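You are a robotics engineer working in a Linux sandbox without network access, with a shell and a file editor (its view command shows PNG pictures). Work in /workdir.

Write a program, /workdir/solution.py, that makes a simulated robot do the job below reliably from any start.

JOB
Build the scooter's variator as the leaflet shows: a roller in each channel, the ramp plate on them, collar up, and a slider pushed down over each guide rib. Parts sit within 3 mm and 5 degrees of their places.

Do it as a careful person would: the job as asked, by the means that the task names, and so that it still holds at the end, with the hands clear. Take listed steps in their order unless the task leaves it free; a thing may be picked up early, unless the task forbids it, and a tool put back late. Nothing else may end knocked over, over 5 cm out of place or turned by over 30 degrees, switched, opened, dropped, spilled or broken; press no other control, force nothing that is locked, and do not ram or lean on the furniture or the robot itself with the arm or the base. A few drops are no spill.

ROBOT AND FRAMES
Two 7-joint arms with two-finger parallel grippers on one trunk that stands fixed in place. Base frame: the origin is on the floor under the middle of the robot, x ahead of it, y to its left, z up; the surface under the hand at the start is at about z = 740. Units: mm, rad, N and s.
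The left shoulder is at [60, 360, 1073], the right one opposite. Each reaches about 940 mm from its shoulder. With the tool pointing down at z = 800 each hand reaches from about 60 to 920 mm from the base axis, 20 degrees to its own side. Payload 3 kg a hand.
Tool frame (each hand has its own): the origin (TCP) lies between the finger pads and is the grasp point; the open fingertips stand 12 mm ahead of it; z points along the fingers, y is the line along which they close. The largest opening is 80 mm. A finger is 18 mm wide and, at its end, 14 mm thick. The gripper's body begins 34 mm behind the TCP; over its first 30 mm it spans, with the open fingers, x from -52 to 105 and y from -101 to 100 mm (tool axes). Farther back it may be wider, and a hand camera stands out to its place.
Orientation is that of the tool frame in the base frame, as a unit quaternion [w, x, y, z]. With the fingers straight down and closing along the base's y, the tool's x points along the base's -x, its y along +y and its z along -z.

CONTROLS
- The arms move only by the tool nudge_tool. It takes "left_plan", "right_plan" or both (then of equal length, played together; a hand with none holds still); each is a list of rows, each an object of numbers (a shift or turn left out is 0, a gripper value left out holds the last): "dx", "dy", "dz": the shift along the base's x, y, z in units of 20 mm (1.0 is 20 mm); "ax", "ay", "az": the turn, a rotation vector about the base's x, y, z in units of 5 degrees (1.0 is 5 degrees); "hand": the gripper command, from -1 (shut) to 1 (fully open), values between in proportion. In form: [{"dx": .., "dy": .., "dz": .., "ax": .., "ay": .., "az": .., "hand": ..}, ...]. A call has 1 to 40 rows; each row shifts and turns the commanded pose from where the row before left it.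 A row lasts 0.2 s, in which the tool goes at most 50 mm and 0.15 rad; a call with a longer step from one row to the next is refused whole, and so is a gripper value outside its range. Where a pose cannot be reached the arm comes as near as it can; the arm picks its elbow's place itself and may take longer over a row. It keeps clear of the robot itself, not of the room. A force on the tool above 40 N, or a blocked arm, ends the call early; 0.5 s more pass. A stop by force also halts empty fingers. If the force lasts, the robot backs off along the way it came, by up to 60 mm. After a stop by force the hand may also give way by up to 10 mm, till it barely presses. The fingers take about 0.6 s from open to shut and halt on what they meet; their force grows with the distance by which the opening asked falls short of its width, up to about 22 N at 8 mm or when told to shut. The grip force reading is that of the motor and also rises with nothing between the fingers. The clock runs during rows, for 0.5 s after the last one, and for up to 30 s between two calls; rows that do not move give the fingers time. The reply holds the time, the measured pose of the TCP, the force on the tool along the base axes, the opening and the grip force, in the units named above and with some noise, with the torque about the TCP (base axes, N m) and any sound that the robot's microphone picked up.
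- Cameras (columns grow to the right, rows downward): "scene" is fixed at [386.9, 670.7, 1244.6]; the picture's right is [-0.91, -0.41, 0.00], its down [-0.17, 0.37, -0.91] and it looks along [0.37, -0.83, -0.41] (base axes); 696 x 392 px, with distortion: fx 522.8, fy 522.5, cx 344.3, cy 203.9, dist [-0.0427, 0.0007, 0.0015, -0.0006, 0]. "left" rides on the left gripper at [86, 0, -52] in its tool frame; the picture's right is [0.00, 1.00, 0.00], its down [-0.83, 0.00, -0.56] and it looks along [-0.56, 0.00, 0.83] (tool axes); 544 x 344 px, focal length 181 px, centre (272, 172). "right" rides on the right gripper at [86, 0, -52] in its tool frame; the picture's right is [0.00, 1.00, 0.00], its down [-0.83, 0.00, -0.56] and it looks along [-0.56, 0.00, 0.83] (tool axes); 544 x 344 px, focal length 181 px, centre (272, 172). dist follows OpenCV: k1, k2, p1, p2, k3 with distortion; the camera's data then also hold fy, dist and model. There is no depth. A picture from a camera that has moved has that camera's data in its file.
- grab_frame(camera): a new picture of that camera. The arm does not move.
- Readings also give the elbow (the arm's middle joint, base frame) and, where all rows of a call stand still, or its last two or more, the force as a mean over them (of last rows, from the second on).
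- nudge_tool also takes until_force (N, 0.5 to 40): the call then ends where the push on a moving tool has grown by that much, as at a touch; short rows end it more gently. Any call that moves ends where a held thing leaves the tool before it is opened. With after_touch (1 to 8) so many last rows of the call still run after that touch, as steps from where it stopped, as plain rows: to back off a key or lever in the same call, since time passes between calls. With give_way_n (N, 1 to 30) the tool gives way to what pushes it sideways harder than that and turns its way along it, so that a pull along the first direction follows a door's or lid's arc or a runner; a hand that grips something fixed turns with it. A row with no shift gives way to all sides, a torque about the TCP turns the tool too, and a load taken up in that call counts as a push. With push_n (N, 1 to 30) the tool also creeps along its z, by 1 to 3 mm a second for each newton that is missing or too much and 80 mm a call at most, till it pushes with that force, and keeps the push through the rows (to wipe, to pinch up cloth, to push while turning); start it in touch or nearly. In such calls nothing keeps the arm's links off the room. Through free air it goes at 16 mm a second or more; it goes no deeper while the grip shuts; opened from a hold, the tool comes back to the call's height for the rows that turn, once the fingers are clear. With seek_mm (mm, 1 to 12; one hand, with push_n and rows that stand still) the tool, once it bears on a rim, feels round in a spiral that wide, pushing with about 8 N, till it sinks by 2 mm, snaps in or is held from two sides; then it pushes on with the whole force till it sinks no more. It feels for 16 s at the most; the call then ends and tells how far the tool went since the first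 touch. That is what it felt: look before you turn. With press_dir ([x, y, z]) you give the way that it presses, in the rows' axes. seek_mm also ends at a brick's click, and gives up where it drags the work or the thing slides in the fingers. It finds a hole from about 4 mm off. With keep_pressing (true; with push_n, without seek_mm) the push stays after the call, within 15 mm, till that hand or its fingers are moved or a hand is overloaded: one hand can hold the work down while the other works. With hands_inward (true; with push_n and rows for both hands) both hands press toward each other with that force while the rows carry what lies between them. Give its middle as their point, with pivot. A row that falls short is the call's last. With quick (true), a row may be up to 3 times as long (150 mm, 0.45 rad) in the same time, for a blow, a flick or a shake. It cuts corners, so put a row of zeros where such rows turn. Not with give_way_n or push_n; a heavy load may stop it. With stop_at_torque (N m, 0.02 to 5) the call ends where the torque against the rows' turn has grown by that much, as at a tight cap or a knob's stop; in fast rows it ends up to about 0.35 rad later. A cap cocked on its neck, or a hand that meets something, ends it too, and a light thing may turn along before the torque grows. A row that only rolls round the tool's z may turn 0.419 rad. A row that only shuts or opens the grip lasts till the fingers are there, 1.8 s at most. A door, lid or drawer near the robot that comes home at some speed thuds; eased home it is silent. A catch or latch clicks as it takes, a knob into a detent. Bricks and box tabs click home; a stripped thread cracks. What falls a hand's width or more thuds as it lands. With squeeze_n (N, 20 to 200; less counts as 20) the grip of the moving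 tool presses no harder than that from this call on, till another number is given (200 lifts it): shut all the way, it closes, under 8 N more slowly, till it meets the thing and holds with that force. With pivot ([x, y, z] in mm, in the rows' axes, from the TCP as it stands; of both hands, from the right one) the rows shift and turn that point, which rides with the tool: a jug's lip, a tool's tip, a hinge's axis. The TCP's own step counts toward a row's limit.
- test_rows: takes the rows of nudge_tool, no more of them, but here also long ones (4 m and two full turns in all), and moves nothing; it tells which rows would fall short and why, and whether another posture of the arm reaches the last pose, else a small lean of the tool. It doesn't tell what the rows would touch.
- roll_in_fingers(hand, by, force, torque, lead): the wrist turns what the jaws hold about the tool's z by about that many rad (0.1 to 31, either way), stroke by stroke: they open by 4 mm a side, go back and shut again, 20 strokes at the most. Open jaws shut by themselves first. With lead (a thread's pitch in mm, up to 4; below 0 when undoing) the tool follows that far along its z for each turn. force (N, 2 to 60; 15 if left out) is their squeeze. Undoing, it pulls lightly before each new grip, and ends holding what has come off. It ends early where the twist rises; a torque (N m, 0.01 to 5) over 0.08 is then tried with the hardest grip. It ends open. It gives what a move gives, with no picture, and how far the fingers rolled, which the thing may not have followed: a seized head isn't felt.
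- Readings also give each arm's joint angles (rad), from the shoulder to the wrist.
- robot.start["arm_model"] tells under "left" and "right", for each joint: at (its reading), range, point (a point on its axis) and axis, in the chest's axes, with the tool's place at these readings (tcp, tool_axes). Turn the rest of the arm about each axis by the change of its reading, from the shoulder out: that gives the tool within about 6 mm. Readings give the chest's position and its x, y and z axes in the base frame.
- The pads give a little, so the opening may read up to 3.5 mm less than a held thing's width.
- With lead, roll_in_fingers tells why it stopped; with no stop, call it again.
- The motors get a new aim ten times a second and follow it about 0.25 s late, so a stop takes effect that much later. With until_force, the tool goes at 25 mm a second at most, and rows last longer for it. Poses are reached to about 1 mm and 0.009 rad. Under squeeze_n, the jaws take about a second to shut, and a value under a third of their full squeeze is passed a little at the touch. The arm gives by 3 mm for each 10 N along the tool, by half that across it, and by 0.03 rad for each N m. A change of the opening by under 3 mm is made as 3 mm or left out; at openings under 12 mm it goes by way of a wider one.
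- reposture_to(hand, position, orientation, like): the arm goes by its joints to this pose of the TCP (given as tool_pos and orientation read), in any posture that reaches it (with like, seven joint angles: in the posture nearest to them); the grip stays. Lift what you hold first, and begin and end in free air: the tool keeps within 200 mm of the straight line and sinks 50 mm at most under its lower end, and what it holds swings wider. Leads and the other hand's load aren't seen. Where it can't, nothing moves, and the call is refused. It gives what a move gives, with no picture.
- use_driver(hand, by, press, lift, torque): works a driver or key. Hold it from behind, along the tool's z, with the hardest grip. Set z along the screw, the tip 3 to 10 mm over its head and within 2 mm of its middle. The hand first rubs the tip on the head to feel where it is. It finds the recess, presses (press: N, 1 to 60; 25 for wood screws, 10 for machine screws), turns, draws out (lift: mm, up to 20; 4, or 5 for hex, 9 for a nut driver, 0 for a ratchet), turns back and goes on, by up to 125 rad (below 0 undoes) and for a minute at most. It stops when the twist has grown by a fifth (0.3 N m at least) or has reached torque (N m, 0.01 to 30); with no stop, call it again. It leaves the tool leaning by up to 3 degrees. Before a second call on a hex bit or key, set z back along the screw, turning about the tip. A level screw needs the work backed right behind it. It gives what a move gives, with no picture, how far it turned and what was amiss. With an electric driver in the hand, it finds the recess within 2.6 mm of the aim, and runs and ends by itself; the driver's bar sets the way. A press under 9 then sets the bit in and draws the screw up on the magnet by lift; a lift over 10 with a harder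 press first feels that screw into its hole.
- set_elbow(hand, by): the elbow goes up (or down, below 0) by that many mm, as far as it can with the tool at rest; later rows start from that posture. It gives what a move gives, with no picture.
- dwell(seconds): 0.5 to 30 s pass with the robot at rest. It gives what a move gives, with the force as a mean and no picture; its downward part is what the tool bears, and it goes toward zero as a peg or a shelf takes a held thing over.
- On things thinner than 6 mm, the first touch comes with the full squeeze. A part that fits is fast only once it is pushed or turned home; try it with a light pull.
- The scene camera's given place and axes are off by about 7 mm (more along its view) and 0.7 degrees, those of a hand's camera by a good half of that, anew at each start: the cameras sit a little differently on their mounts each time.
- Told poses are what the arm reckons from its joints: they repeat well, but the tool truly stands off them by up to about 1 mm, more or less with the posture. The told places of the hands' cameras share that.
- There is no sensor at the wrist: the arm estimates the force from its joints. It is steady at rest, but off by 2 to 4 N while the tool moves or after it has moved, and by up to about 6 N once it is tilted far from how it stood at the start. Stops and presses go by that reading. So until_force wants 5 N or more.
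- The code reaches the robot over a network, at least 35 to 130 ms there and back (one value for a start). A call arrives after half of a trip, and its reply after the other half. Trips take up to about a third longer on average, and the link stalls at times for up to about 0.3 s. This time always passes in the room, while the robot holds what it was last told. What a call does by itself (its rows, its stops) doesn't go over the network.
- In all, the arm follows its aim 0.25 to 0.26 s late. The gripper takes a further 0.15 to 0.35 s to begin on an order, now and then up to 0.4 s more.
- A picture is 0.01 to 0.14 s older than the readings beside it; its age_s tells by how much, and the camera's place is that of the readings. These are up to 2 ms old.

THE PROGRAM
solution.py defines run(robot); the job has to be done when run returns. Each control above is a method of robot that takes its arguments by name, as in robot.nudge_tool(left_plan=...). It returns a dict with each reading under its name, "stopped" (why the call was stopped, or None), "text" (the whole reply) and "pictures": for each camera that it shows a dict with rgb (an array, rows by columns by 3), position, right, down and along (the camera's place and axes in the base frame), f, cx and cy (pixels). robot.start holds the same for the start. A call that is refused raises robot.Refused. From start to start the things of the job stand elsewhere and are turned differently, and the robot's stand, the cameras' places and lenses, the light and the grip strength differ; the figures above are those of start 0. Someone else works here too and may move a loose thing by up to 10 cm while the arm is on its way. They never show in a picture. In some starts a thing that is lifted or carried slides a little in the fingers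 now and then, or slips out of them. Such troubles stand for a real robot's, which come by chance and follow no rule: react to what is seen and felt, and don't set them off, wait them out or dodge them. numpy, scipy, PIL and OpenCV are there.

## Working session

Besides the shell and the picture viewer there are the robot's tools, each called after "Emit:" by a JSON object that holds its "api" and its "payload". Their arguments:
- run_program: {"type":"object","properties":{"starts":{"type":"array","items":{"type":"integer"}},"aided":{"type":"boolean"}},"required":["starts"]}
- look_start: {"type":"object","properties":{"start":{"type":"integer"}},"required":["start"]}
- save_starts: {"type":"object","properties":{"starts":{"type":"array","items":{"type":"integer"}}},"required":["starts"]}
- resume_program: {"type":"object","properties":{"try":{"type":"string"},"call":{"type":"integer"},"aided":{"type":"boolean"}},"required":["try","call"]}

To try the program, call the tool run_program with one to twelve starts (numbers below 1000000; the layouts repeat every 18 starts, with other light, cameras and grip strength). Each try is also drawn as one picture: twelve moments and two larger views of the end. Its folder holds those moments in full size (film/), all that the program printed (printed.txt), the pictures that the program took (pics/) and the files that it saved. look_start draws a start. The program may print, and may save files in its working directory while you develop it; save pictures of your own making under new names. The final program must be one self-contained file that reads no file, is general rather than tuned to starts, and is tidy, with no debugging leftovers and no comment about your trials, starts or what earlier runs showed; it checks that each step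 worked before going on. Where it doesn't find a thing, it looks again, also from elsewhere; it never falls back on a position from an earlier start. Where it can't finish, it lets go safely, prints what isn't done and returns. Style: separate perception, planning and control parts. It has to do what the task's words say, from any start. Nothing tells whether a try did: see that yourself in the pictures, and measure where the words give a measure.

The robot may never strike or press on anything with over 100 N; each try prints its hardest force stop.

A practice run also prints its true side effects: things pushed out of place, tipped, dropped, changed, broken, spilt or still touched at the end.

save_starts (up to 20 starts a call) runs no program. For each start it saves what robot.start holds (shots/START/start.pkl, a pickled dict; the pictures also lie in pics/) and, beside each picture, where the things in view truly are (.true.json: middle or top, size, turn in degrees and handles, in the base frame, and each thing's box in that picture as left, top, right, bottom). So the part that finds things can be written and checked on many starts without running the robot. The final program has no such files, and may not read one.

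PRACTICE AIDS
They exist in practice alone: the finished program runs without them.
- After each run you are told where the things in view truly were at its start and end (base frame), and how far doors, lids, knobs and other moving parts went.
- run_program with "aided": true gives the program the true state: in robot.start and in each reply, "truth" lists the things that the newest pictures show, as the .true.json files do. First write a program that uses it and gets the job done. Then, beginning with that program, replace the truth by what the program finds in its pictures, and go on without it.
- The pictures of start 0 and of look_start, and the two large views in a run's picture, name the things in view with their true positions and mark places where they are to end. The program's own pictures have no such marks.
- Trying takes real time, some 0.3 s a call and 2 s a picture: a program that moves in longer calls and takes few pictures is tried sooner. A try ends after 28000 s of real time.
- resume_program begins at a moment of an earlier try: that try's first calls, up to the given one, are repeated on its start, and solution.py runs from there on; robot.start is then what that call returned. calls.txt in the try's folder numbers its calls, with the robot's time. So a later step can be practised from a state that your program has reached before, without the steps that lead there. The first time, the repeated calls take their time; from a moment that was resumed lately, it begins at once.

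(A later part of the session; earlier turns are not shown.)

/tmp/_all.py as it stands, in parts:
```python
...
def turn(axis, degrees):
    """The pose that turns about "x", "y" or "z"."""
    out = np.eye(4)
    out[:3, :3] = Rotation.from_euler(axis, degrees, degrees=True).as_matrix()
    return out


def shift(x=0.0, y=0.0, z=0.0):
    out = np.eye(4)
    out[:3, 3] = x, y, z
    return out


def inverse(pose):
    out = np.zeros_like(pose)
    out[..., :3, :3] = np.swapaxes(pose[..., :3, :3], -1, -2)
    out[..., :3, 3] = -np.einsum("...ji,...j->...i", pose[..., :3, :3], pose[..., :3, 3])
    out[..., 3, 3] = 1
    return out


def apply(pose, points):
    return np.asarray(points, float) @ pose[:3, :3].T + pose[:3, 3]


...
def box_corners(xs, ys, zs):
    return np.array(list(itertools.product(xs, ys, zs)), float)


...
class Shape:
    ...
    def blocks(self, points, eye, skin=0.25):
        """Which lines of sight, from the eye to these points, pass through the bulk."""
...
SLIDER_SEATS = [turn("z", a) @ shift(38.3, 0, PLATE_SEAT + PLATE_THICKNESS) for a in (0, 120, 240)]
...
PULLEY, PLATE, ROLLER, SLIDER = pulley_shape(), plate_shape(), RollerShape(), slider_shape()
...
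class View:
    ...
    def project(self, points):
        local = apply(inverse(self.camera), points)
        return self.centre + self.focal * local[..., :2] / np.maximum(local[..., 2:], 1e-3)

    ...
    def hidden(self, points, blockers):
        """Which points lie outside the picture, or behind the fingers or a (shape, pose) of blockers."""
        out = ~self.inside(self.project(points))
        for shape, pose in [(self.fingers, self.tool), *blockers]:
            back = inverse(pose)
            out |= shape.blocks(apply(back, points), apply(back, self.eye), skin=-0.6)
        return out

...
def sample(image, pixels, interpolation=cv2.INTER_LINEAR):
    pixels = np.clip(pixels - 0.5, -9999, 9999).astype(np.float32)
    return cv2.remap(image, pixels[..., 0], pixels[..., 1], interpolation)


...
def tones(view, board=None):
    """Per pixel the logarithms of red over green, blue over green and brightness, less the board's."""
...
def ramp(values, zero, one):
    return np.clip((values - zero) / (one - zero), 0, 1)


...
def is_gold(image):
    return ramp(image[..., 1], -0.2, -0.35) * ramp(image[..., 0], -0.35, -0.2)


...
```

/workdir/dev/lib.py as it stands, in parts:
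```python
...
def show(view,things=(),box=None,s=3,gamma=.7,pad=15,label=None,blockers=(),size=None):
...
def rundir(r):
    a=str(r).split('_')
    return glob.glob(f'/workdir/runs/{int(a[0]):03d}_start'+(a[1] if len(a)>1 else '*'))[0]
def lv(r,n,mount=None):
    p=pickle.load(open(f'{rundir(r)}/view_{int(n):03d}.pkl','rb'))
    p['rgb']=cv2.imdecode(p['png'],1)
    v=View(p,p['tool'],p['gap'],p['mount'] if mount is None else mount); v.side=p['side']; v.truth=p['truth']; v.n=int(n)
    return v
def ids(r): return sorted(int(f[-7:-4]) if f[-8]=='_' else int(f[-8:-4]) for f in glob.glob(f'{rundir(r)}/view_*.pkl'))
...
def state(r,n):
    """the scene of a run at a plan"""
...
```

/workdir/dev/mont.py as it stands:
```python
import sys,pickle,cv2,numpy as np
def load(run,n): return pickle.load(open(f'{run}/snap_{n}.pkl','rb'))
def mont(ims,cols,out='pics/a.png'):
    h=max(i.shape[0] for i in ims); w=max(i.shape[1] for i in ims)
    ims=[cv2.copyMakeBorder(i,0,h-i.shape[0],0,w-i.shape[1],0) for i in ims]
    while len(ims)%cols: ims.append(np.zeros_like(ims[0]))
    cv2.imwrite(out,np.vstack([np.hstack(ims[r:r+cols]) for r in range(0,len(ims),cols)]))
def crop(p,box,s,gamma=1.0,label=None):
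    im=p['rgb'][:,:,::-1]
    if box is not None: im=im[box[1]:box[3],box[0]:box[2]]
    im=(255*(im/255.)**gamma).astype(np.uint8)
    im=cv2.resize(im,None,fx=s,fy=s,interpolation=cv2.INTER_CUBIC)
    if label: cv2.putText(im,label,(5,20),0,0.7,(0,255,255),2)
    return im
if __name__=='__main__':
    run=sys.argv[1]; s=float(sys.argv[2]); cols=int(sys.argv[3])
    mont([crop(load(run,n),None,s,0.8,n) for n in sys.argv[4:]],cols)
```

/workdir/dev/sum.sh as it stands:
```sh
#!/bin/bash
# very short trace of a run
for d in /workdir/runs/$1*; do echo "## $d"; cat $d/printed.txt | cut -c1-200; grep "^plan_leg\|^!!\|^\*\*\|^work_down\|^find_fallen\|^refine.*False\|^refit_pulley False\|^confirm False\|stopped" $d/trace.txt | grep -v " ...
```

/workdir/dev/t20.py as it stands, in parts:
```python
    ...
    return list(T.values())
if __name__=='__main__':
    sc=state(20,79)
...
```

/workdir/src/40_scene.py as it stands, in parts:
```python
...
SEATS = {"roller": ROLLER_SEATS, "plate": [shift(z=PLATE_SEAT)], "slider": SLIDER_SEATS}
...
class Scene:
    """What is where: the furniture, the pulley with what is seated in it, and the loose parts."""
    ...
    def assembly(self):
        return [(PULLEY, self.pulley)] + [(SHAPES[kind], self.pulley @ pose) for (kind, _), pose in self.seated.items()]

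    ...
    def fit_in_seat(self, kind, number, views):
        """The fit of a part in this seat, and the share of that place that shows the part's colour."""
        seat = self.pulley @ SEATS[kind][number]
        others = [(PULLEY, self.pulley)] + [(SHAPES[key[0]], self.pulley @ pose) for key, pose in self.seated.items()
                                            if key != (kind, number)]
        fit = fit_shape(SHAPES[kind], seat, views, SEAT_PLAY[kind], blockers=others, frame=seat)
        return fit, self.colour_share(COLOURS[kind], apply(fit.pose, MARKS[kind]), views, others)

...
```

Emit:
{"api": "run_program", "payload": {"starts": [28,29,34,23], "aided": true}}

```text
start 28: the program ran to its end; ended at 618 s after 328 calls; force stops 0; side effects: none; picture: runs/022_start28/film.png
truly, at the start (base frame, mm): roller weight middle [799.0, 205.0, 768.0], turned -90.0 degrees; roller weight middle [799.0, 150.0, 768.0], turned -90.0 degrees; roller weight middle [799.0, 95.0, 768.0], turned -90.0 degrees; roller weight middle [719.0, 205.0, 768.0], turned -90.0 degrees; roller weight middle [719.0, 150.0, 768.0], turned -90.0 degrees; roller weight middle [719.0, 95.0, 768.0], turned -90.0 degrees; ramp plate middle [804.0, -165.0, 771.0], turned -50.0 degrees; guide slider middle [765.0, 72.0, 762.0], turned -124.0 degrees; guide slider middle [667.0, -119.0, 762.0], turned -172.0 degrees; guide slider middle [887.0, -46.0, 762.0], turned -33.0 degrees; variator pulley middle [769.0, 0.0, 799.0], turned -90.0 degrees; variator board middle [744.0, 0.0, 780.0], turned -90.0 degrees
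truly, at the end (base frame, mm): ramp plate middle [769.0, 0.0, 814.0], turned 30.0 degrees; guide slider middle [789.0, -34.0, 810.0], turned -60.0 degrees; guide slider middle [732.0, -1.0, 810.0], turned 180.0 degrees; guide slider middle [789.0, 33.0, 810.0], turned 60.0 degrees
The variator is built.
calls 328 real 700 cpu 64

start 29: the program ran to its end; ended at 1167 s after 565 calls; force stops 0; side effects: none; picture: runs/022_start29/film.png
truly, at the start (base frame, mm): roller weight middle [799.0, 155.0, 768.0], turned -90.0 degrees; roller weight middle [799.0, 100.0, 768.0], turned -90.0 degrees; roller weight middle [799.0, 45.0, 768.0], turned -90.0 degrees; roller weight middle [719.0, 155.0, 768.0], turned -90.0 degrees; roller weight middle [719.0, 100.0, 768.0], turned -90.0 degrees; roller weight middle [719.0, 45.0, 768.0], turned -90.0 degrees; ramp plate middle [804.0, -215.0, 771.0], turned -50.0 degrees; guide slider middle [628.0, -40.0, 762.0], turned 155.0 degrees; guide slider middle [860.0, -20.0, 762.0], turned -97.0 degrees; guide slider middle [639.0, -173.0, 762.0], turned -102.0 degrees; variator pulley middle [769.0, -50.0, 799.0], turned -90.0 degrees; variator board middle [744.0, -50.0, 780.0], turned -90.0 degrees
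truly, at the end (base frame, mm): ramp plate middle [769.0, -50.0, 814.0], turned 26.0 degrees; guide slider middle [732.0, -48.0, 810.0], turned 176.0 degrees; guide slider middle [791.0, -18.0, 810.0], turned 56.0 degrees; guide slider middle [786.0, -84.0, 810.0], turned -64.0 degrees
Setback: the fingers did not get hold of the slider.
solution.py:1896: UserWarning: Gimbal lock detected. Setting third angle to zero since it is not possible to uniquely determine all angles.
  m=fmt(r,*a,**k)
Setback: the slider is no longer where it was.
Setback: a slider does not sit in its place.
Setback: the slider is stuck.
The variator is built.
calls 565 real 1308 cpu 177

start 34: the program ran to its end; ended at 661 s after 354 calls; force stops 0; side effects: none; picture: runs/022_start34/film.png
truly, at the start (base frame, mm): roller weight middle [799.0, 255.0, 768.0], turned -90.0 degrees; roller weight middle [799.0, 200.0, 768.0], turned -90.0 degrees; roller weight middle [799.0, 145.0, 768.0], turned -90.0 degrees; roller weight middle [719.0, 255.0, 768.0], turned -90.0 degrees; roller weight middle [719.0, 200.0, 768.0], turned -90.0 degrees; roller weight middle [719.0, 145.0, 768.0], turned -90.0 degrees; ramp plate middle [804.0, -115.0, 771.0], turned -50.0 degrees; guide slider middle [869.0, 41.0, 762.0], turned -125.0 degrees; guide slider middle [825.0, -207.0, 762.0], turned 69.0 degrees; guide slider middle [599.0, -55.0, 762.0], turned -27.0 degrees; variator pulley middle [769.0, 50.0, 799.0], turned -90.0 degrees; variator board middle [744.0, 50.0, 780.0], turned -90.0 degrees
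truly, at the end (base frame, mm): ramp plate middle [769.0, 49.0, 814.0], turned -91.0 degrees; guide slider middle [788.0, 15.0, 810.0], turned -60.0 degrees; guide slider middle [731.0, 49.0, 810.0], turned 179.0 degrees; guide slider middle [789.0, 82.0, 810.0], turned 61.0 degrees
solution.py:1896: UserWarning: Gimbal lock detected. Setting third angle to zero since it is not possible to uniquely determine all angles.
  m=fmt(r,*a,**k)
The variator is built.
calls 354 real 778 cpu 76

start 23: the program ran to its end; ended at 1018 s after 504 calls; force stops 0; side effects: none; picture: runs/022_start23/film.png
truly, at the start (base frame, mm): roller weight middle [799.0, 255.0, 768.0], turned -90.0 degrees; roller weight middle [799.0, 200.0, 768.0], turned -90.0 degrees; roller weight middle [799.0, 145.0, 768.0], turned -90.0 degrees; roller weight middle [719.0, 255.0, 768.0], turned -90.0 degrees; roller weight middle [719.0, 200.0, 768.0], turned -90.0 degrees; roller weight middle [719.0, 145.0, 768.0], turned -90.0 degrees; ramp plate middle [804.0, -115.0, 771.0], turned -50.0 degrees; guide slider middle [618.0, -189.0, 762.0], turned 178.0 degrees; guide slider middle [636.0, 212.0, 762.0], turned 104.0 degrees; guide slider middle [760.0, -248.0, 746.0], turned 123.0 degrees; variator pulley middle [769.0, 50.0, 799.0], turned -90.0 degrees; variator board middle [744.0, 50.0, 780.0], turned -90.0 degrees
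truly, at the end (base frame, mm): ramp plate middle [769.0, 49.0, 814.0], turned -90.0 degrees; guide slider middle [730.0, 50.0, 810.0], turned 179.0 degrees; guide slider middle [788.0, 83.0, 810.0], turned 60.0 degrees; guide slider middle [788.0, 16.0, 810.0], turned -61.0 degrees
solution.py:1896: UserWarning: Gimbal lock detected. Setting third angle to zero since it is not possible to uniquely determine all angles.
  m=fmt(r,*a,**k)
Setback: the slider does not sit in its place.
Setback: the slider slipped out of the fingers.
Setback: the slider does not sit in its place.
Setback: the fingers did not get hold of the slider.
The variator is built.
calls 504 real 1170 cpu 180
```

```bash
cd /workdir; dev/sum.sh 022 170 | grep -v "^roller.*seat [0-5]\|Warning\|m=fmt"
```

```text
## /workdir/runs/022_start23
Setback: the slider does not sit in its place.
Setback: the slider slipped out of the fingers.
Setback: the slider does not sit in its place.
Setback: the fingers did not get hold of the slider.
The variator is built.
calls 504 real 1170 cpu 180
plate right w28 from ([804.3, -115.6, 764.5], [100.0, 0, 0]) seat 0 cost 6.0 lean 6->6 target [768.  49. 807.]  
  #216 t385.2 r n13 d[0.0, 0, -8.0]  {'until_force': 6} -> [769.0, 48.9, 826.3] F[0.5, 1.0, -0.1] gap 27.7 38.1 stopped in row 11 (right hand):  
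work_down True [ 0.1 -0.1 -0.1] 
slider right w17 from ([618.3, -189.2, 763.3], [178.3, 0, 0]) seat 1 cost 5.3 lean -0->0 target [731.  50. 811.]  
work_down True [ 0.  -0.3 -0.2] 
slider left w17 from ([636.3, 211.6, 762.8], [104.9, 0, 0]) seat 0 cost 5.1 lean -0->0 target [788.  82. 811.]  
work_down True [ 0.1 -0.7 -1.5] 
find_fallen slider [([786.8, 81.5, 810.5], [60.1, -1.5, -0.3])] (8.4s)
slider left w17 aside 1 from ([786.8, 81.5, 810.5], [60.1, -1.5, -0.3]) seat None cost 5.2 lean -1->-1 target [670.  10. 763.]  (19.8s)
  #314 t598.9 l n5 d[-0.2, 0.7, -19.5]  {'until_force': 10} -> [670.0, 9.3, 800.0] F[-0.9, 1.2, -1.3] gap 0.0 30.0 stopped in row 3 (left hand): the held thing left the t
slider left w17 from ([670.9, 9.2, 763.4], [60.3, 0, 0]) seat 0 cost 5.1 lean 0->0 target [788.  82. 810.]  
work_down True [-0.5  0.2 -0.9] 
find_fallen slider [([787.0, 81.6, 825.4], [-119.5, 2.9, 91.0])] (7.7s)
slider left w13 aside 3 from ([787.0, 81.6, 825.4], [-119.5, 2.9, 91.0]) seat None cost 3.4 lean 22->22 target [670.  10. 763.]  (54.8s)
!! grip the fingers did not get hold of the slider
slider right w17 from ([760.9, -248.3, 747.1], [129.2, -90.0, 0]) seat None cost 26.2 lean -0->-0 target [617.  10. 760.]  (6.6s)
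  #447 t904.7 r n10 d[0.0, 0, -8.0]  {'until_force': 6} -> [615.0, 9.3, 772.0] F[0.5, -0.2, 2.0] gap 16.2 38.5 stopped in row 9 (right hand):  
slider left w17 from ([617.8, 9.5, 760.5], [-0.1, -90.0, 0]) seat None cost 21.2 lean 45->-45 target [617.  10. 763.]  (6.7s)
slider left w17 from ([618.0, 9.8, 763.1], [-179.4, 0, 0]) seat 2 cost 6.8 lean 7->8 target [787.  16. 810.]  
work_down True [-0.1  0.5 -0.5] 
## /workdir/runs/022_start28
The variator is built.
calls 328 real 700 cpu 64
plate right w28 from ([803.4, -165.2, 763.6], [100.1, 0, 0]) seat 0 cost 5.3 lean 6->6 target [769.  -0. 807.]  
  #221 t396.4 r n13 d[0.0, 0, -8.0]  {'until_force': 6} -> [768.6, -0.4, 825.2] F[0.2, -1.2, 1.0] gap 26.9 21.6 stopped in row 11 (right hand):  
work_down True [-0.1 -0.1 -0.5] 
slider left w17 from ([764.4, 72.6, 762.9], [-123.4, 0, 0]) seat 2 cost 10.1 lean 15->15 target [788. -34. 810.]  
work_down True [ 0.   1.1 -0.2] 
slider right w17 from ([666.4, -119.0, 762.4], [-171.5, 0, 0]) seat 1 cost 5.0 lean -0->-0 target [731.  -0. 810.]  
work_down True [-0.2 -0.8 -1.4] 
slider right w21 aside -18 from ([886.9, -45.8, 762.4], [-34.1, 0, 0]) seat None cost 6.3 lean 31->31 target [668.  -0. 762.]  (12.0s)
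slider left w17 from ([669.0, -1.0, 762.5], [-28.4, 0, 0]) seat 0 cost 6.9 lean 8->7 target [788.  33. 810.]  
work_down True [-0.1 -0.8 -0.3] 
## /workdir/runs/022_start29
Setback: the fingers did not get hold of the slider.
Setback: the slider is no longer where it was.
Setback: a slider does not sit in its place.
Setback: the slider is stuck.
The variator is built.
calls 565 real 1308 cpu 177
plate right w28 from ([803.9, -216.2, 764.4], [99.9, 0, 0]) seat 0 cost 4.9 lean 0->0 target [769. -51. 808.]  
  #227 t409.3 r n13 d[0.0, 0, -8.0]  {'until_force': 6} -> [769.4, -51.7, 825.9] F[1.8, 1.3, 0.4] gap 26.8 24.3 stopped in row 12 (right hand):  
work_down True [-0.2 -0.1 -0.2] 
slider right w17 from ([638.5, -174.1, 762.3], [-102.1, 0, 0]) seat 2 cost 5.1 lean -0->-0 target [788. -85. 811.]  
work_down True [ 0.7  0.5 -1.8] 
slider right w17 from ([627.2, -40.4, 762.5], [154.7, 0, 0]) seat 1 cost 5.0 lean 0->0 target [731. -52. 811.]  
work_down True [ 1.   0.5 -0.5] 
slider left w14 aside -21 from ([860.4, -21.9, 762.6], [-98.2, 0, 0]) seat None cost 11.4 lean -24->-24 target [670. -11. 762.]  (9.6s)
!! grip the fingers did not get hold of the slider
refine slider False ([859.9, -21.2, 762.6], [-96.9, 0, 0]) 
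slider left w19 aside -28 from ([866.1, -10.3, 760.3], [-99.6, -90.0, 0]) seat None cost 11.6 lean -27->-27 target [670. -11. 760.]  (9.7s)
confirm False ([864.8, -9.8, 760.4], [-101.7, -90.0, 0]) sup 0.18 
slider left w19 aside 19 from ([866.0, -10.5, 760.4], [-99.9, -90.0, 0]) seat None cost 12.5 lean 29->29 target [670. -11. 760.]  (8.9s)
slider left w17 from ([669.7, -11.0, 759.9], [-92.2, -90.0, 0]) seat None cost 22.9 lean -45->45 target [617. -11. 762.]  (6.5s)
slider right w17 from ([617.0, -12.0, 762.1], [-179.7, 0, 0]) seat 0 cost 6.1 lean 8->7 target [787. -18. 810.]  
work_down True [ 0.9  0.4 -0.9] 
find_fallen slider [([788.9, -18.3, 811.0], [58.2, 0, -2.5])] (4.3s)
slider left w12 aside 3 from ([788.9, -18.3, 811.0], [58.2, 0, -2.5]) seat None cost 5.1 lean 22->22 target [670. -11. 763.]  (17.1s)
  #483 t987.4 l n7 d[0.0, 0, 15.0]  {'until_force': 7} -> [783.5, -12.8, 828.6] F[-0.8, -2.0, -1.2] gap 13.3 23.9 stopped in row 5 (left hand):  
find_fallen slider [([789.0, -18.2, 809.9], [52.6, -0.8, -2.0])] (4.1s)
slider right w17 aside -1 from ([789.0, -18.2, 809.9], [52.6, -0.8, -2.0]) seat None cost 5.4 lean 2->2 target [670. -51. 763.]  (16.5s)
slider right w17 from ([669.4, -52.1, 763.0], [54.1, 0, 0]) seat 0 cost 7.2 lean 7->8 target [792. -19. 810.]  
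work_down True [-0.4 -0.4 -0.2] 
## /workdir/runs/022_start34
The variator is built.
calls 354 real 778 cpu 76
plate right w28 from ([804.1, -115.6, 764.2], [99.8, 0, 0]) seat 0 cost 6.0 lean 6->6 target [769.  49. 807.]  
  #214 t372.9 r n13 d[0.0, 0, -8.0]  {'until_force': 6} -> [768.7, 48.4, 824.4] F[-0.4, -0.2, 0.4] gap 27.5 34.4 stopped in row 12 (right hand):  
work_down True [-0.1  0.1 -0.3] 
slider right w17 from ([824.7, -207.7, 763.0], [69.2, 0, 0]) seat 1 cost 5.6 lean 0->-0 target [731.  49. 811.]  
work_down True [ 0.4 -0.6 -0.6] 
slider left w17 from ([599.3, -55.3, 762.9], [-26.6, 0, 0]) seat 0 cost 5.2 lean -0->0 target [788.  82. 811.]  
work_down True [ 0.9 -0.3 -1.1] 
slider left w14 aside -21 from ([868.4, 41.1, 762.7], [-124.9, 0, 0]) seat None cost 8.8 lean -26->-26 target [669.   9. 763.]  (9.7s)
slider left w17 from ([670.6, 8.6, 760.8], [-117.4, -90.0, 0]) seat None cost 26.3 lean -0->-0 target [616.  10. 760.]  (7.2s)
slider left w17 from ([615.9, 9.8, 760.8], [0.1, -90.0, 0]) seat None cost 21.2 lean 45->-45 target [616.  10. 763.]  (6.9s)
slider left w17 from ([616.6, 9.8, 763.1], [-121.4, 0, 0]) seat 2 cost 6.1 lean 8->8 target [788.  16. 811.]  
work_down True [-0.8 -0.  -0.8] 
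```

```bash
cd /workdir && for s in 23 29 28 34; do echo "# $s"; awk '/look/{n=$1} /fit_in_seat slider/{print n,$0} /^work_down/{print}' runs/022_start$s/trace.txt | sed 's/fit_in_seat slider//' | cut -c1-110; done
```

```text
# 23
work_down True [ 0.1 -0.1 -0.1] 
#228  0 ([-0.5, 1.0, 1.3], [0.3, 1.5, 1.7]) sup 0.28 len 127 col 0.42 
#228  1 ([0.4, -0.1, -0.2], [-0.4, 0.7, -2.8]) sup 0.30 len 91 col 0.27 
#228  2 ([-0.2, -1.1, -0.7], [0.4, 6.0, -1.1]) sup 0.34 len 138 col 0.44 
work_down True [ 0.  -0.3 -0.2] 
#248  1 ([0.0, 0.4, 1.1], [-0.4, -0.0, -0.3]) sup 0.53 len 92 col 0.69 
work_down True [ 0.1 -0.7 -1.5] 
#269  0 ([-0.4, -0.3, 0.2], [0.3, -1.3, 1.0]) sup 0.70 len 107 col 0.24 
#276  0 ([-1.1, 0.0, 2.4], [0.6, -2.5, -1.2]) sup 0.80 len 236 col 1.00 
#276  1 ([0.2, 0.5, 0.6], [0.3, 1.2, -1.1]) sup 0.80 len 277 col 0.81 
#276  2 ([1.1, -0.6, -1.6], [0.6, 1.1, 0.8]) sup 0.41 len 115 col 0.50 
#283  0 ([-1.3, -0.2, 2.2], [0.4, 2.9, -0.9]) sup 0.74 len 210 col 1.00 
#283  1 ([0.1, 0.6, 0.8], [0.2, 1.1, -0.5]) sup 0.79 len 303 col 0.80 
#283  2 ([0.9, -0.3, -1.1], [0.7, 1.9, 2.0]) sup 0.40 len 117 col 0.52 
#321  0 ([-0.3, 0.8, 0.2], [-0.7, -0.1, 1.8]) sup 0.34 len 132 col 0.54 
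#321  1 ([0.1, 0.8, 1.1], [-0.0, 0.7, -1.0]) sup 0.82 len 313 col 0.86 
#321  2 ([1.8, -1.0, -2.7], [0.9, -2.4, -0.7]) sup 0.42 len 105 col 0.37 
work_down True [-0.5  0.2 -0.9] 
#367  0 ([0.2, 0.2, -0.1], [1.0, -0.4, -0.9]) sup 0.69 len 95 col 0.33 
#374  0 ([-0.3, 0.3, 2.9], [0.9, -2.6, -1.2]) sup 0.80 len 219 col 1.00 
#374  1 ([0.0, 0.3, 0.6], [0.4, 0.9, 0.2]) sup 0.74 len 229 col 0.77 
#374  2 ([1.3, -0.9, -3.4], [0.8, 0.6, -1.0]) sup 0.42 len 111 col 0.55 
#381  0 ([-0.4, -0.1, 2.8], [0.8, -2.7, -1.0]) sup 0.85 len 229 col 1.00 
#381  1 ([-0.1, 0.5, 0.8], [0.2, 1.0, -0.7]) sup 0.80 len 307 col 0.78 
#381  2 ([0.9, -0.7, -1.0], [-0.6, 2.4, -0.7]) sup 0.39 len 116 col 0.54 
#415  0 ([-0.6, -0.2, 1.3], [0.9, -0.5, 0.3]) sup 0.81 len 409 col 1.00 
#415  1 ([-0.1, 0.6, 1.1], [0.0, 1.1, -1.2]) sup 0.82 len 319 col 0.82 
#415  2 ([2.3, -1.2, -7.3], [0.3, -2.6, 0.3]) sup 0.55 len 133 col 0.61 
work_down True [-0.1  0.5 -0.5] 
#497  2 ([-0.4, 0.4, 0.3], [1.4, -1.0, 0.9]) sup 0.92 len 130 col 0.98 
#503  0 ([-0.2, 0.2, 1.1], [0.7, -0.8, -0.2]) sup 0.82 len 414 col 1.00 
#503  1 ([-0.2, 0.3, 0.9], [0.6, 1.0, -1.2]) sup 0.79 len 310 col 0.88 
#503  2 ([0.3, 0.4, 1.4], [0.2, -1.4, 0.8]) sup 0.80 len 319 col 1.00 
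# 29
work_down True [-0.2 -0.1 -0.2] 
#239  0 ([0.3, 0.9, -1.5], [0.2, 2.2, -0.0]) sup 0.31 len 92 col 0.23 
#239  1 ([0.8, 0.1, 0.1], [-0.5, 1.2, -2.0]) sup 0.30 len 90 col 0.27 
#239  2 ([0.6, -0.6, -0.7], [0.2, 1.5, -2.2]) sup 0.29 len 107 col 0.56 
work_down True [ 0.7  0.5 -1.8] 
#259  2 ([0.2, 0.9, 0.1], [0.0, -1.5, -0.2]) sup 0.67 len 100 col 0.29 
#266  0 ([0.1, 1.2, -0.8], [0.5, 2.9, 0.5]) sup 0.31 len 101 col 0.37 
#266  1 ([-1.4, 0.4, -0.4], [0.5, -2.4, 2.1]) sup 0.44 len 141 col 0.19 
#266  2 ([-0.9, 0.0, 1.4], [-1.2, -1.9, 2.4]) sup 0.74 len 203 col 1.00 
work_down True [ 1.   0.5 -0.5] 
#286  1 ([0.3, -0.6, 0.8], [1.3, 1.1, 0.4]) sup 0.55 len 92 col 0.34 
#293  0 ([0.5, -1.0, -1.1], [-0.8, 4.3, -1.4]) sup 0.28 len 87 col 0.27 
#293  1 ([-0.4, -0.1, 0.1], [0.5, 1.3, -0.2]) sup 0.61 len 213 col 0.63 
#293  2 ([-1.5, 0.2, 0.9], [-1.6, -2.6, 1.0]) sup 0.52 len 181 col 0.99 
#310  0 ([0.3, 0.7, -1.3], [-0.2, 2.5, -1.3]) sup 0.32 len 112 col 0.34 
#310  1 ([-0.6, 0.1, 0.3], [1.3, 1.3, 0.3]) sup 0.62 len 199 col 1.00 
#310  2 ([-1.0, 0.2, 1.0], [-1.2, -1.2, 0.2]) sup 0.77 len 426 col 1.00 
#354  0 ([-0.5, 0.6, -1.0], [-1.4, 3.8, -3.4]) sup 0.29 len 108 col 0.37 
#354  1 ([-0.6, 0.2, 0.2], [1.0, 1.7, 0.3]) sup 0.61 len 199 col 1.00 
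#354  2 ([-1.2, -0.1, 1.0], [-1.4, -1.1, -0.3]) sup 0.77 len 443 col 1.00 
work_down True [ 0.9  0.4 -0.9] 
#444  0 ([-0.2, 0.5, 0.6], [0.8, 0.2, 1.0]) sup 0.68 len 100 col 0.64 
#450  0 ([0.6, 0.2, 0.5], [0.3, -1.1, -0.2]) sup 0.46 len 145 col 1.00 
#450  1 ([-0.5, 0.1, 0.1], [-0.5, 0.7, -2.2]) sup 0.57 len 179 col 0.97 
#450  2 ([-0.8, 0.1, 1.1], [-1.6, -1.0, -0.5]) sup 0.68 len 352 col 1.00 
#457  0 ([0.7, 0.0, 0.3], [-0.5, -0.3, -1.6]) sup 0.43 len 150 col 1.00 
#457  1 ([-0.7, 0.0, 0.3], [-0.1, 0.2, -1.7]) sup 0.58 len 196 col 0.99 
#457  2 ([-0.7, 0.3, 1.6], [-1.1, -1.5, 2.2]) sup 0.72 len 194 col 1.00 
#492  0 ([0.0, -0.1, 0.8], [-5.2, -0.6, -1.5]) sup 0.61 len 282 col 1.00 
#492  1 ([-0.7, 0.5, 0.3], [-0.0, 1.2, -0.4]) sup 0.67 len 207 col 0.60 
#492  2 ([-0.6, 0.3, 0.8], [-0.7, -2.0, -0.4]) sup 0.66 len 246 col 1.00 
work_down True [-0.4 -0.4 -0.2] 
#558  0 ([-0.4, 0.4, 0.5], [0.3, -0.4, 0.4]) sup 0.68 len 93 col 0.82 
#564  0 ([-0.3, 0.4, 1.2], [0.3, -1.5, -0.1]) sup 0.60 len 262 col 1.00 
#564  1 ([-0.3, 0.7, 0.5], [-1.1, 0.3, -2.5]) sup 0.59 len 182 col 0.99 
#564  2 ([-0.7, -0.2, 1.8], [-0.7, -0.8, -0.9]) sup 0.65 len 341 col 1.00 
# 28
work_down True [-0.1 -0.1 -0.5] 
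#233  0 ([-0.6, 1.7, -0.6], [0.3, 4.6, 2.1]) sup 0.36 len 115 col 0.60 
#233  1 ([-1.2, -0.0, -0.4], [-0.2, -1.9, 0.1]) sup 0.47 len 150 col 0.24 
#233  2 ([-0.0, -0.2, -0.4], [0.2, 0.8, -1.3]) sup 0.22 len 89 col 0.46 
work_down True [ 0.   1.1 -0.2] 
#256  2 ([-0.2, 0.7, 0.5], [-0.2, -1.6, 0.3]) sup 0.81 len 115 col 1.00 
work_down True [-0.2 -0.8 -1.4] 
#277  1 ([0.5, 0.5, 0.9], [0.9, 2.6, -1.5]) sup 0.61 len 101 col 0.57 
work_down True [-0.1 -0.8 -0.3] 
#320  0 ([-0.3, -0.4, 0.1], [-0.2, -0.3, -0.3]) sup 0.83 len 119 col 1.00 
#327  0 ([-0.2, -0.1, 0.4], [1.2, -0.4, 0.4]) sup 0.65 len 217 col 1.00 
#327  1 ([-0.7, -0.2, 0.3], [-0.3, 0.9, 0.3]) sup 0.69 len 262 col 0.99 
#327  2 ([0.7, 0.2, -0.0], [0.6, -1.0, 0.4]) sup 0.72 len 264 col 1.00 
# 34
work_down True [-0.1  0.1 -0.3] 
#226  0 ([0.1, 1.6, 1.8], [-0.2, -3.8, 5.3]) sup 0.37 len 175 col 0.60 
#226  1 ([-1.6, 0.2, -0.7], [-0.3, -0.2, -0.7]) sup 0.48 len 156 col 0.35 
#226  2 ([-0.3, 0.9, -0.2], [1.2, 3.8, 0.5]) sup 0.29 len 113 col 0.52 
work_down True [ 0.4 -0.6 -0.6] 
#246  1 ([-0.2, 0.4, 0.6], [0.6, -0.5, 0.2]) sup 0.79 len 114 col 1.00 
work_down True [ 0.9 -0.3 -1.1] 
#270  0 ([0.4, -0.8, 0.1], [-0.2, 2.9, 1.3]) sup 0.75 len 109 col 0.44 
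work_down True [-0.8 -0.  -0.8] 
#347  2 ([-0.3, -0.6, 0.3], [0.7, -2.1, 0.3]) sup 0.93 len 122 col 1.00 
#353  0 ([-0.0, -0.4, 0.9], [2.0, -0.4, 1.2]) sup 0.81 len 401 col 1.00 
#353  1 ([0.2, 0.5, 0.3], [0.3, 1.3, 0.1]) sup 0.74 len 220 col 0.62 
#353  2 ([0.1, -0.3, 1.0], [0.8, -1.9, 0.2]) sup 0.78 len 320 col 1.00 
```

```bash
cd /workdir/dev && cat > t24.py <<'E'
from lib import *
import re
def pulley_at(r,n):
    """pulley pose that the run believed at view n (first refit logged after it, or the last before)"""
    L=open(rundir(r)+'/trace.txt').read().split('\n'); last=None; cur=0
    for l in L:
        m=re.match(r'  #(\d+) ',l)
        if m: cur=int(m.group(1))
        if cur>n: break
        m=re.match(r'refit_pulley \w+ \((\[.*?\]), (\[.*?\])\)',l)
        if m: last=shift(*eval(m.group(1)))@turn('z',eval(m.group(2))[0])
    return last
def prev(r,n): I=ids(r); return I[I.index(n)-1]
if __name__=='__main__':
    ims=[]
    for r,n,k in (('22_23',269,0),('22_23',276,0),('22_23',374,0),('22_23',415,2),('22_23',321,0),('22_29',259,2),('22_29',450,0),('22_29',266,1),('22_34',226,1),('22_34',226,0),('22_28',233,0),('22_29',286,1)):
        P=pulley_at(r,n)
        for m in ((prev(r,n),n)):
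            v=lv(r,m); c=v.project((P@SLIDER_SEATS[k])[:3,3]+[0,0,4]).astype(int)
            box=np.clip([c[0]-30,c[1]-30,c[0]+30,c[1]+30],0,999)
            ims.append(show(v,[],box,4,label=f'{r[3:]} {m} s{k}',gamma=.7))
    mont(ims,6,'/tmp/a.png')
E
python t24.py
```

```text
(no output)
```

View /tmp/a.png

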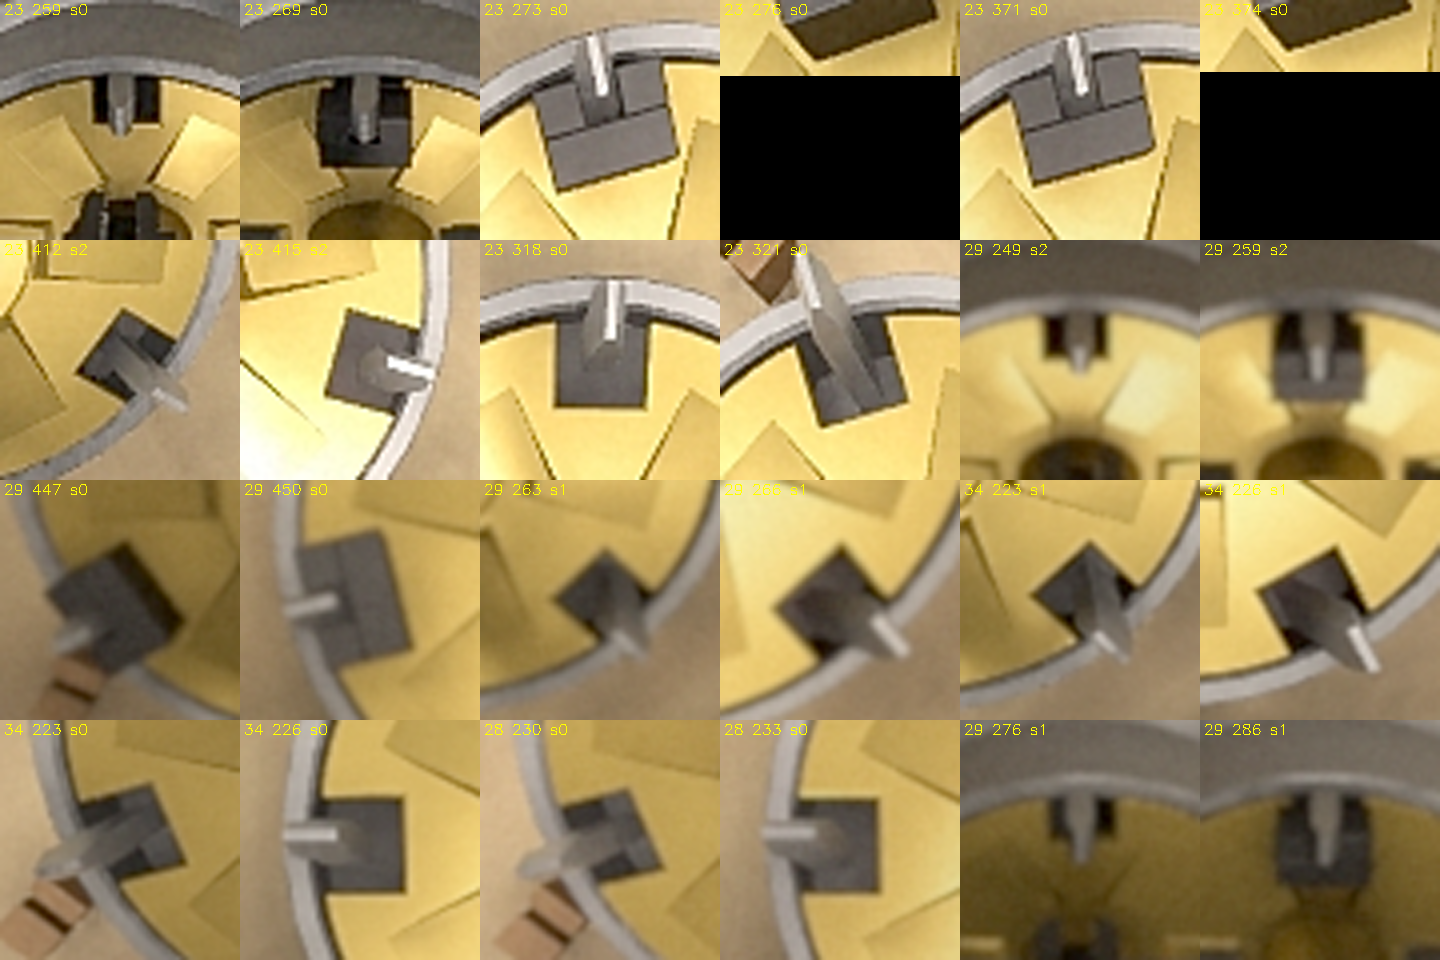

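```bash
cd /workdir/dev && cat > t25.py <<'E'
from t24 import *
def cases(r):
    L=open(rundir(r)+'/trace.txt').read().split('\n'); looks=[]; out=[]; insp=False
    for l in L:
        m=re.match(r'  #(\d+) look',l)
        if m: looks.append(int(m.group(1))); insp=False
        if l.startswith('refit_pulley'): insp=True
        m=re.match(r'fit_in_seat slider (\d).* len (\d+) col (\S+)',l)
        if m: out.append((looks[-2:] if insp else looks[-1:],int(m.group(1)),float(m.group(3))))
    return out
def is_dark(im): return (1-is_gold(im))*ramp(im[...,2],0.1,-0.1)
G=box_corners(np.arange(-16,6,0.7),np.arange(-18,18.1,0.7),[0])
def marks(margin):
    return G[((G[:,0]<-4.85-margin)|(np.abs(G[:,1])>6.65+margin))&(np.hypot(G[:,0]+38.3,G[:,1])<44)]
if __name__=='__main__':
  res=[]
  for r in ('21_3','22_23','22_28','22_29','22_34'):
    sc=Scene.__new__(Scene); sc.board=state(r,int(sorted(glob.glob(rundir(r)+'/state_*'))[0][-7:-4])).board
    for ns,k,col in cases(r):
        sc.pulley=pulley_at(r,ns[-1]); sc.seated={('plate',0):SEATS['plate'][0]}; V=[lv(r,n) for n in ns]
        fit,_=sc.fit_in_seat('slider',k,V); seat=sc.pulley@SLIDER_SEATS[k]; row=[]
        for pose,skin,mg in ((seat,0.7,0.5),(seat,1.0,0.8),(fit.pose,0.7,0.5)):
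            M=apply(seat,marks(mg)); vs=[]
            for v in V:
                b=inverse(pose); keep=SLIDER.blocks(apply(b,M),apply(b,v.eye),skin)&~v.hidden(M+[0,0,1],sc.assembly())
                vs.append(is_dark(sample(tones(v,sc.board),v.project(M)[None]))[0,keep])
            vs=np.concatenate(vs); row.append((round(float(vs.mean()),2) if len(vs) else -1,len(vs)))
        res.append((row[0][0],f'{r} {ns} s{k} sup {fit.support:.2f} col {col:.2f} {row}'))
  for a,b in sorted(res): print(b)
E
timeout 560 python t25.py
```

```text
22_29 [290, 293] s0 sup 0.28 col 0.27 [(0.0, 127), (0.0, 63), (0.0, 115)]
21_3 [358, 361] s0 sup 0.28 col 0.45 [(0.01, 136), (0.01, 64), (0.0, 128)]
21_3 [358, 361] s2 sup 0.32 col 0.60 [(0.01, 118), (0.0, 60), (0.0, 117)]
22_28 [230, 233] s1 sup 0.47 col 0.24 [(0.01, 160), (0.02, 97), (0.02, 263)]
22_29 [263, 266] s1 sup 0.43 col 0.19 [(0.01, 160), (0.01, 86), (0.02, 251)]
22_34 [223, 226] s2 sup 0.29 col 0.52 [(0.01, 133), (0.02, 61), (0.02, 151)]
22_29 [263, 266] s0 sup 0.30 col 0.37 [(0.02, 121), (0.0, 50), (0.02, 123)]
22_29 [351, 354] s0 sup 0.31 col 0.37 [(0.02, 121), (0.0, 50), (0.02, 182)]
21_3 [328, 331] s1 sup 0.36 col 0.36 [(0.03, 159), (0.04, 96), (0.03, 142)]
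22_29 [236, 239] s0 sup 0.32 col 0.23 [(0.03, 121), (0.0, 50), (0.02, 121)]
22_29 [307, 310] s0 sup 0.33 col 0.34 [(0.03, 121), (0.0, 58), (0.03, 121)]
22_34 [223, 226] s1 sup 0.48 col 0.35 [(0.03, 160), (0.0, 106), (0.02, 311)]
21_3 [328, 331] s2 sup 0.31 col 0.58 [(0.04, 121), (0.01, 63), (0.0, 109)]
22_23 [225, 228] s2 sup 0.34 col 0.44 [(0.04, 122), (0.0, 64), (0.02, 112)]
22_23 [318, 321] s0 sup 0.35 col 0.54 [(0.04, 124), (0.0, 58), (0.03, 135)]
22_28 [230, 233] s0 sup 0.35 col 0.60 [(0.04, 120), (0.0, 61), (0.04, 193)]
22_29 [236, 239] s1 sup 0.30 col 0.27 [(0.04, 160), (0.02, 96), (0.04, 139)]
22_23 [225, 228] s1 sup 0.35 col 0.27 [(0.05, 160), (0.01, 96), (0.05, 146)]
22_28 [230, 233] s2 sup 0.22 col 0.46 [(0.05, 123), (0.0, 64), (0.05, 124)]
22_34 [223, 226] s0 sup 0.37 col 0.60 [(0.06, 121), (0.0, 58), (0.04, 162)]
22_23 [273, 276] s2 sup 0.41 col 0.50 [(0.07, 112), (0.01, 61), (0.02, 100)]
21_3 [328, 331] s0 sup 0.33 col 0.60 [(0.08, 118), (0.07, 58), (0.08, 115)]
22_23 [225, 228] s0 sup 0.29 col 0.42 [(0.08, 133), (0.0, 62), (0.0, 132)]
22_23 [371, 374] s2 sup 0.40 col 0.55 [(0.08, 121), (0.0, 61), (0.06, 84)]
22_23 [378, 381] s2 sup 0.39 col 0.54 [(0.08, 121), (0.0, 61), (0.09, 110)]
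22_23 [280, 283] s2 sup 0.40 col 0.52 [(0.11, 121), (0.0, 61), (0.12, 114)]
22_29 [236, 239] s2 sup 0.29 col 0.56 [(0.12, 125), (0.04, 61), (0.11, 126)]
22_23 [412, 415] s2 sup 0.53 col 0.61 [(0.13, 112), (0.0, 61), (0.0, 68)]
22_23 [318, 321] s2 sup 0.41 col 0.37 [(0.16, 112), (0.02, 61), (0.13, 84)]
22_29 [558] s0 sup 0.68 col 0.82 [(0.19, 46), (0.31, 19), (0.2, 48)]
22_29 [444] s0 sup 0.70 col 0.64 [(0.21, 47), (0.24, 19), (0.2, 48)]
22_28 [320] s0 sup 0.83 col 1.00 [(0.34, 49), (0.36, 21), (0.3, 52)]
22_28 [256] s2 sup 0.81 col 1.00 [(0.44, 44), (0.35, 21), (0.42, 44)]
22_34 [347] s2 sup 0.93 col 1.00 [(0.52, 45), (0.74, 20), (0.49, 49)]
21_3 [403] s0 sup 0.76 col 0.84 [(0.55, 45), (0.58, 20), (0.57, 44)]
22_23 [500, 503] s1 sup 0.78 col 0.88 [(0.75, 159), (0.92, 86), (0.85, 151)]
22_23 [273, 276] s1 sup 0.80 col 0.81 [(0.76, 158), (0.88, 86), (0.81, 147)]
22_23 [371, 374] s1 sup 0.74 col 0.77 [(0.77, 158), (0.91, 86), (0.87, 151)]
22_23 [412, 415] s1 sup 0.82 col 0.82 [(0.77, 160), (0.91, 86), (0.79, 166)]
22_23 [248] s1 sup 0.53 col 0.69 [(0.78, 49), (0.69, 21), (0.92, 46)]
22_23 [280, 283] s1 sup 0.80 col 0.80 [(0.78, 157), (0.91, 86), (0.79, 162)]
22_34 [350, 353] s1 sup 0.74 col 0.62 [(0.78, 147), (0.92, 96), (0.81, 154)]
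22_23 [318, 321] s1 sup 0.81 col 0.86 [(0.79, 158), (0.89, 86), (0.81, 159)]
22_23 [378, 381] s1 sup 0.79 col 0.78 [(0.79, 157), (0.91, 86), (0.78, 158)]
21_3 [406, 409] s0 sup 0.67 col 1.00 [(0.8, 123), (0.92, 58), (0.84, 122)]
22_28 [324, 327] s1 sup 0.69 col 0.99 [(0.8, 167), (0.98, 95), (0.63, 221)]
22_29 [447, 450] s0 sup 0.46 col 1.00 [(0.8, 121), (0.9, 50), (0.9, 121)]
21_3 [355] s1 sup 0.46 col 0.18 [(0.81, 329), (0.9, 265), (0.83, 323)]
22_29 [447, 450] s1 sup 0.57 col 0.97 [(0.81, 160), (1.0, 96), (0.68, 198)]
22_29 [454, 457] s0 sup 0.43 col 1.00 [(0.81, 121), (0.88, 58), (0.85, 113)]
22_29 [561, 564] s0 sup 0.59 col 1.00 [(0.81, 122), (0.95, 58), (0.88, 156)]
22_29 [561, 564] s1 sup 0.59 col 0.99 [(0.81, 160), (0.94, 96), (0.84, 171)]
21_3 [406, 409] s1 sup 0.71 col 1.00 [(0.82, 159), (0.97, 96), (0.84, 169)]
22_23 [500, 503] s0 sup 0.82 col 1.00 [(0.82, 124), (0.94, 58), (0.89, 126)]
22_29 [489, 492] s0 sup 0.62 col 1.00 [(0.82, 121), (0.9, 58), (0.89, 130)]
22_23 [497] s2 sup 0.92 col 0.98 [(0.83, 46), (0.92, 18), (0.85, 50)]
22_29 [307, 310] s1 sup 0.62 col 1.00 [(0.83, 160), (0.99, 86), (0.71, 185)]
22_29 [351, 354] s1 sup 0.61 col 1.00 [(0.83, 160), (0.98, 86), (0.73, 184)]
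22_29 [454, 457] s1 sup 0.58 col 0.99 [(0.83, 160), (1.0, 96), (0.64, 212)]
22_23 [500, 503] s2 sup 0.80 col 1.00 [(0.84, 121), (0.9, 61), (0.85, 128)]
22_28 [324, 327] s2 sup 0.72 col 1.00 [(0.85, 119), (0.87, 60), (0.89, 113)]
22_29 [259] s2 sup 0.67 col 0.29 [(0.86, 285), (0.96, 208), (0.91, 285)]
22_29 [489, 492] s1 sup 0.67 col 0.60 [(0.86, 160), (0.99, 86), (0.67, 211)]
22_23 [371, 374] s0 sup 0.81 col 1.00 [(0.87, 67), (0.93, 30), (0.88, 90)]
22_23 [412, 415] s0 sup 0.81 col 1.00 [(0.87, 123), (0.95, 58), (0.88, 147)]
22_28 [324, 327] s0 sup 0.65 col 1.00 [(0.87, 123), (0.96, 71), (0.88, 143)]
22_34 [246] s1 sup 0.79 col 1.00 [(0.87, 46), (0.85, 21), (0.83, 49)]
22_34 [350, 353] s0 sup 0.81 col 1.00 [(0.87, 122), (0.94, 64), (0.91, 117)]
21_3 [383] s2 sup 0.79 col 0.75 [(0.89, 329), (0.95, 264), (0.89, 333)]
22_29 [290, 293] s1 sup 0.61 col 0.63 [(0.89, 161), (1.0, 98), (0.8, 191)]
22_29 [561, 564] s2 sup 0.65 col 1.00 [(0.89, 125), (0.93, 60), (0.9, 161)]
22_34 [350, 353] s2 sup 0.78 col 1.00 [(0.89, 119), (0.95, 60), (0.89, 119)]
21_3 [358, 361] s1 sup 0.64 col 0.78 [(0.9, 158), (1.0, 96), (0.74, 211)]
22_23 [269] s0 sup 0.71 col 0.24 [(0.9, 267), (0.95, 218), (0.91, 302)]
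22_23 [273, 276] s0 sup 0.74 col 1.00 [(0.9, 69), (0.97, 30), (0.93, 118)]
22_34 [270] s0 sup 0.75 col 0.44 [(0.9, 285), (0.93, 210), (0.94, 266)]
22_23 [280, 283] s0 sup 0.74 col 1.00 [(0.91, 64), (0.97, 29), (0.94, 117)]
22_23 [378, 381] s0 sup 0.85 col 1.00 [(0.91, 64), (0.97, 29), (0.94, 75)]
22_29 [447, 450] s2 sup 0.68 col 1.00 [(0.92, 125), (0.96, 60), (0.9, 158)]
22_29 [489, 492] s2 sup 0.66 col 1.00 [(0.92, 111), (0.96, 61), (0.92, 147)]
22_29 [307, 310] s2 sup 0.77 col 1.00 [(0.93, 111), (0.97, 61), (0.82, 183)]
22_29 [351, 354] s2 sup 0.77 col 1.00 [(0.93, 125), (0.97, 61), (0.83, 207)]
22_29 [454, 457] s2 sup 0.72 col 1.00 [(0.93, 75), (0.96, 28), (0.96, 84)]
21_3 [406, 409] s2 sup 0.76 col 1.00 [(0.94, 112), (0.98, 62), (0.84, 197)]
22_23 [367] s0 sup 0.69 col 0.33 [(0.94, 289), (0.96, 215), (0.95, 270)]
22_29 [286] s1 sup 0.55 col 0.34 [(0.95, 285), (0.98, 209), (0.96, 324)]
22_29 [290, 293] s2 sup 0.53 col 0.99 [(0.95, 131), (0.99, 59), (0.8, 204)]
22_28 [277] s1 sup 0.60 col 0.57 [(0.98, 289), (0.98, 216), (0.99, 291)]
22_29 [263, 266] s2 sup 0.73 col 1.00 [(0.99, 73), (1.0, 27), (0.96, 100)]
```

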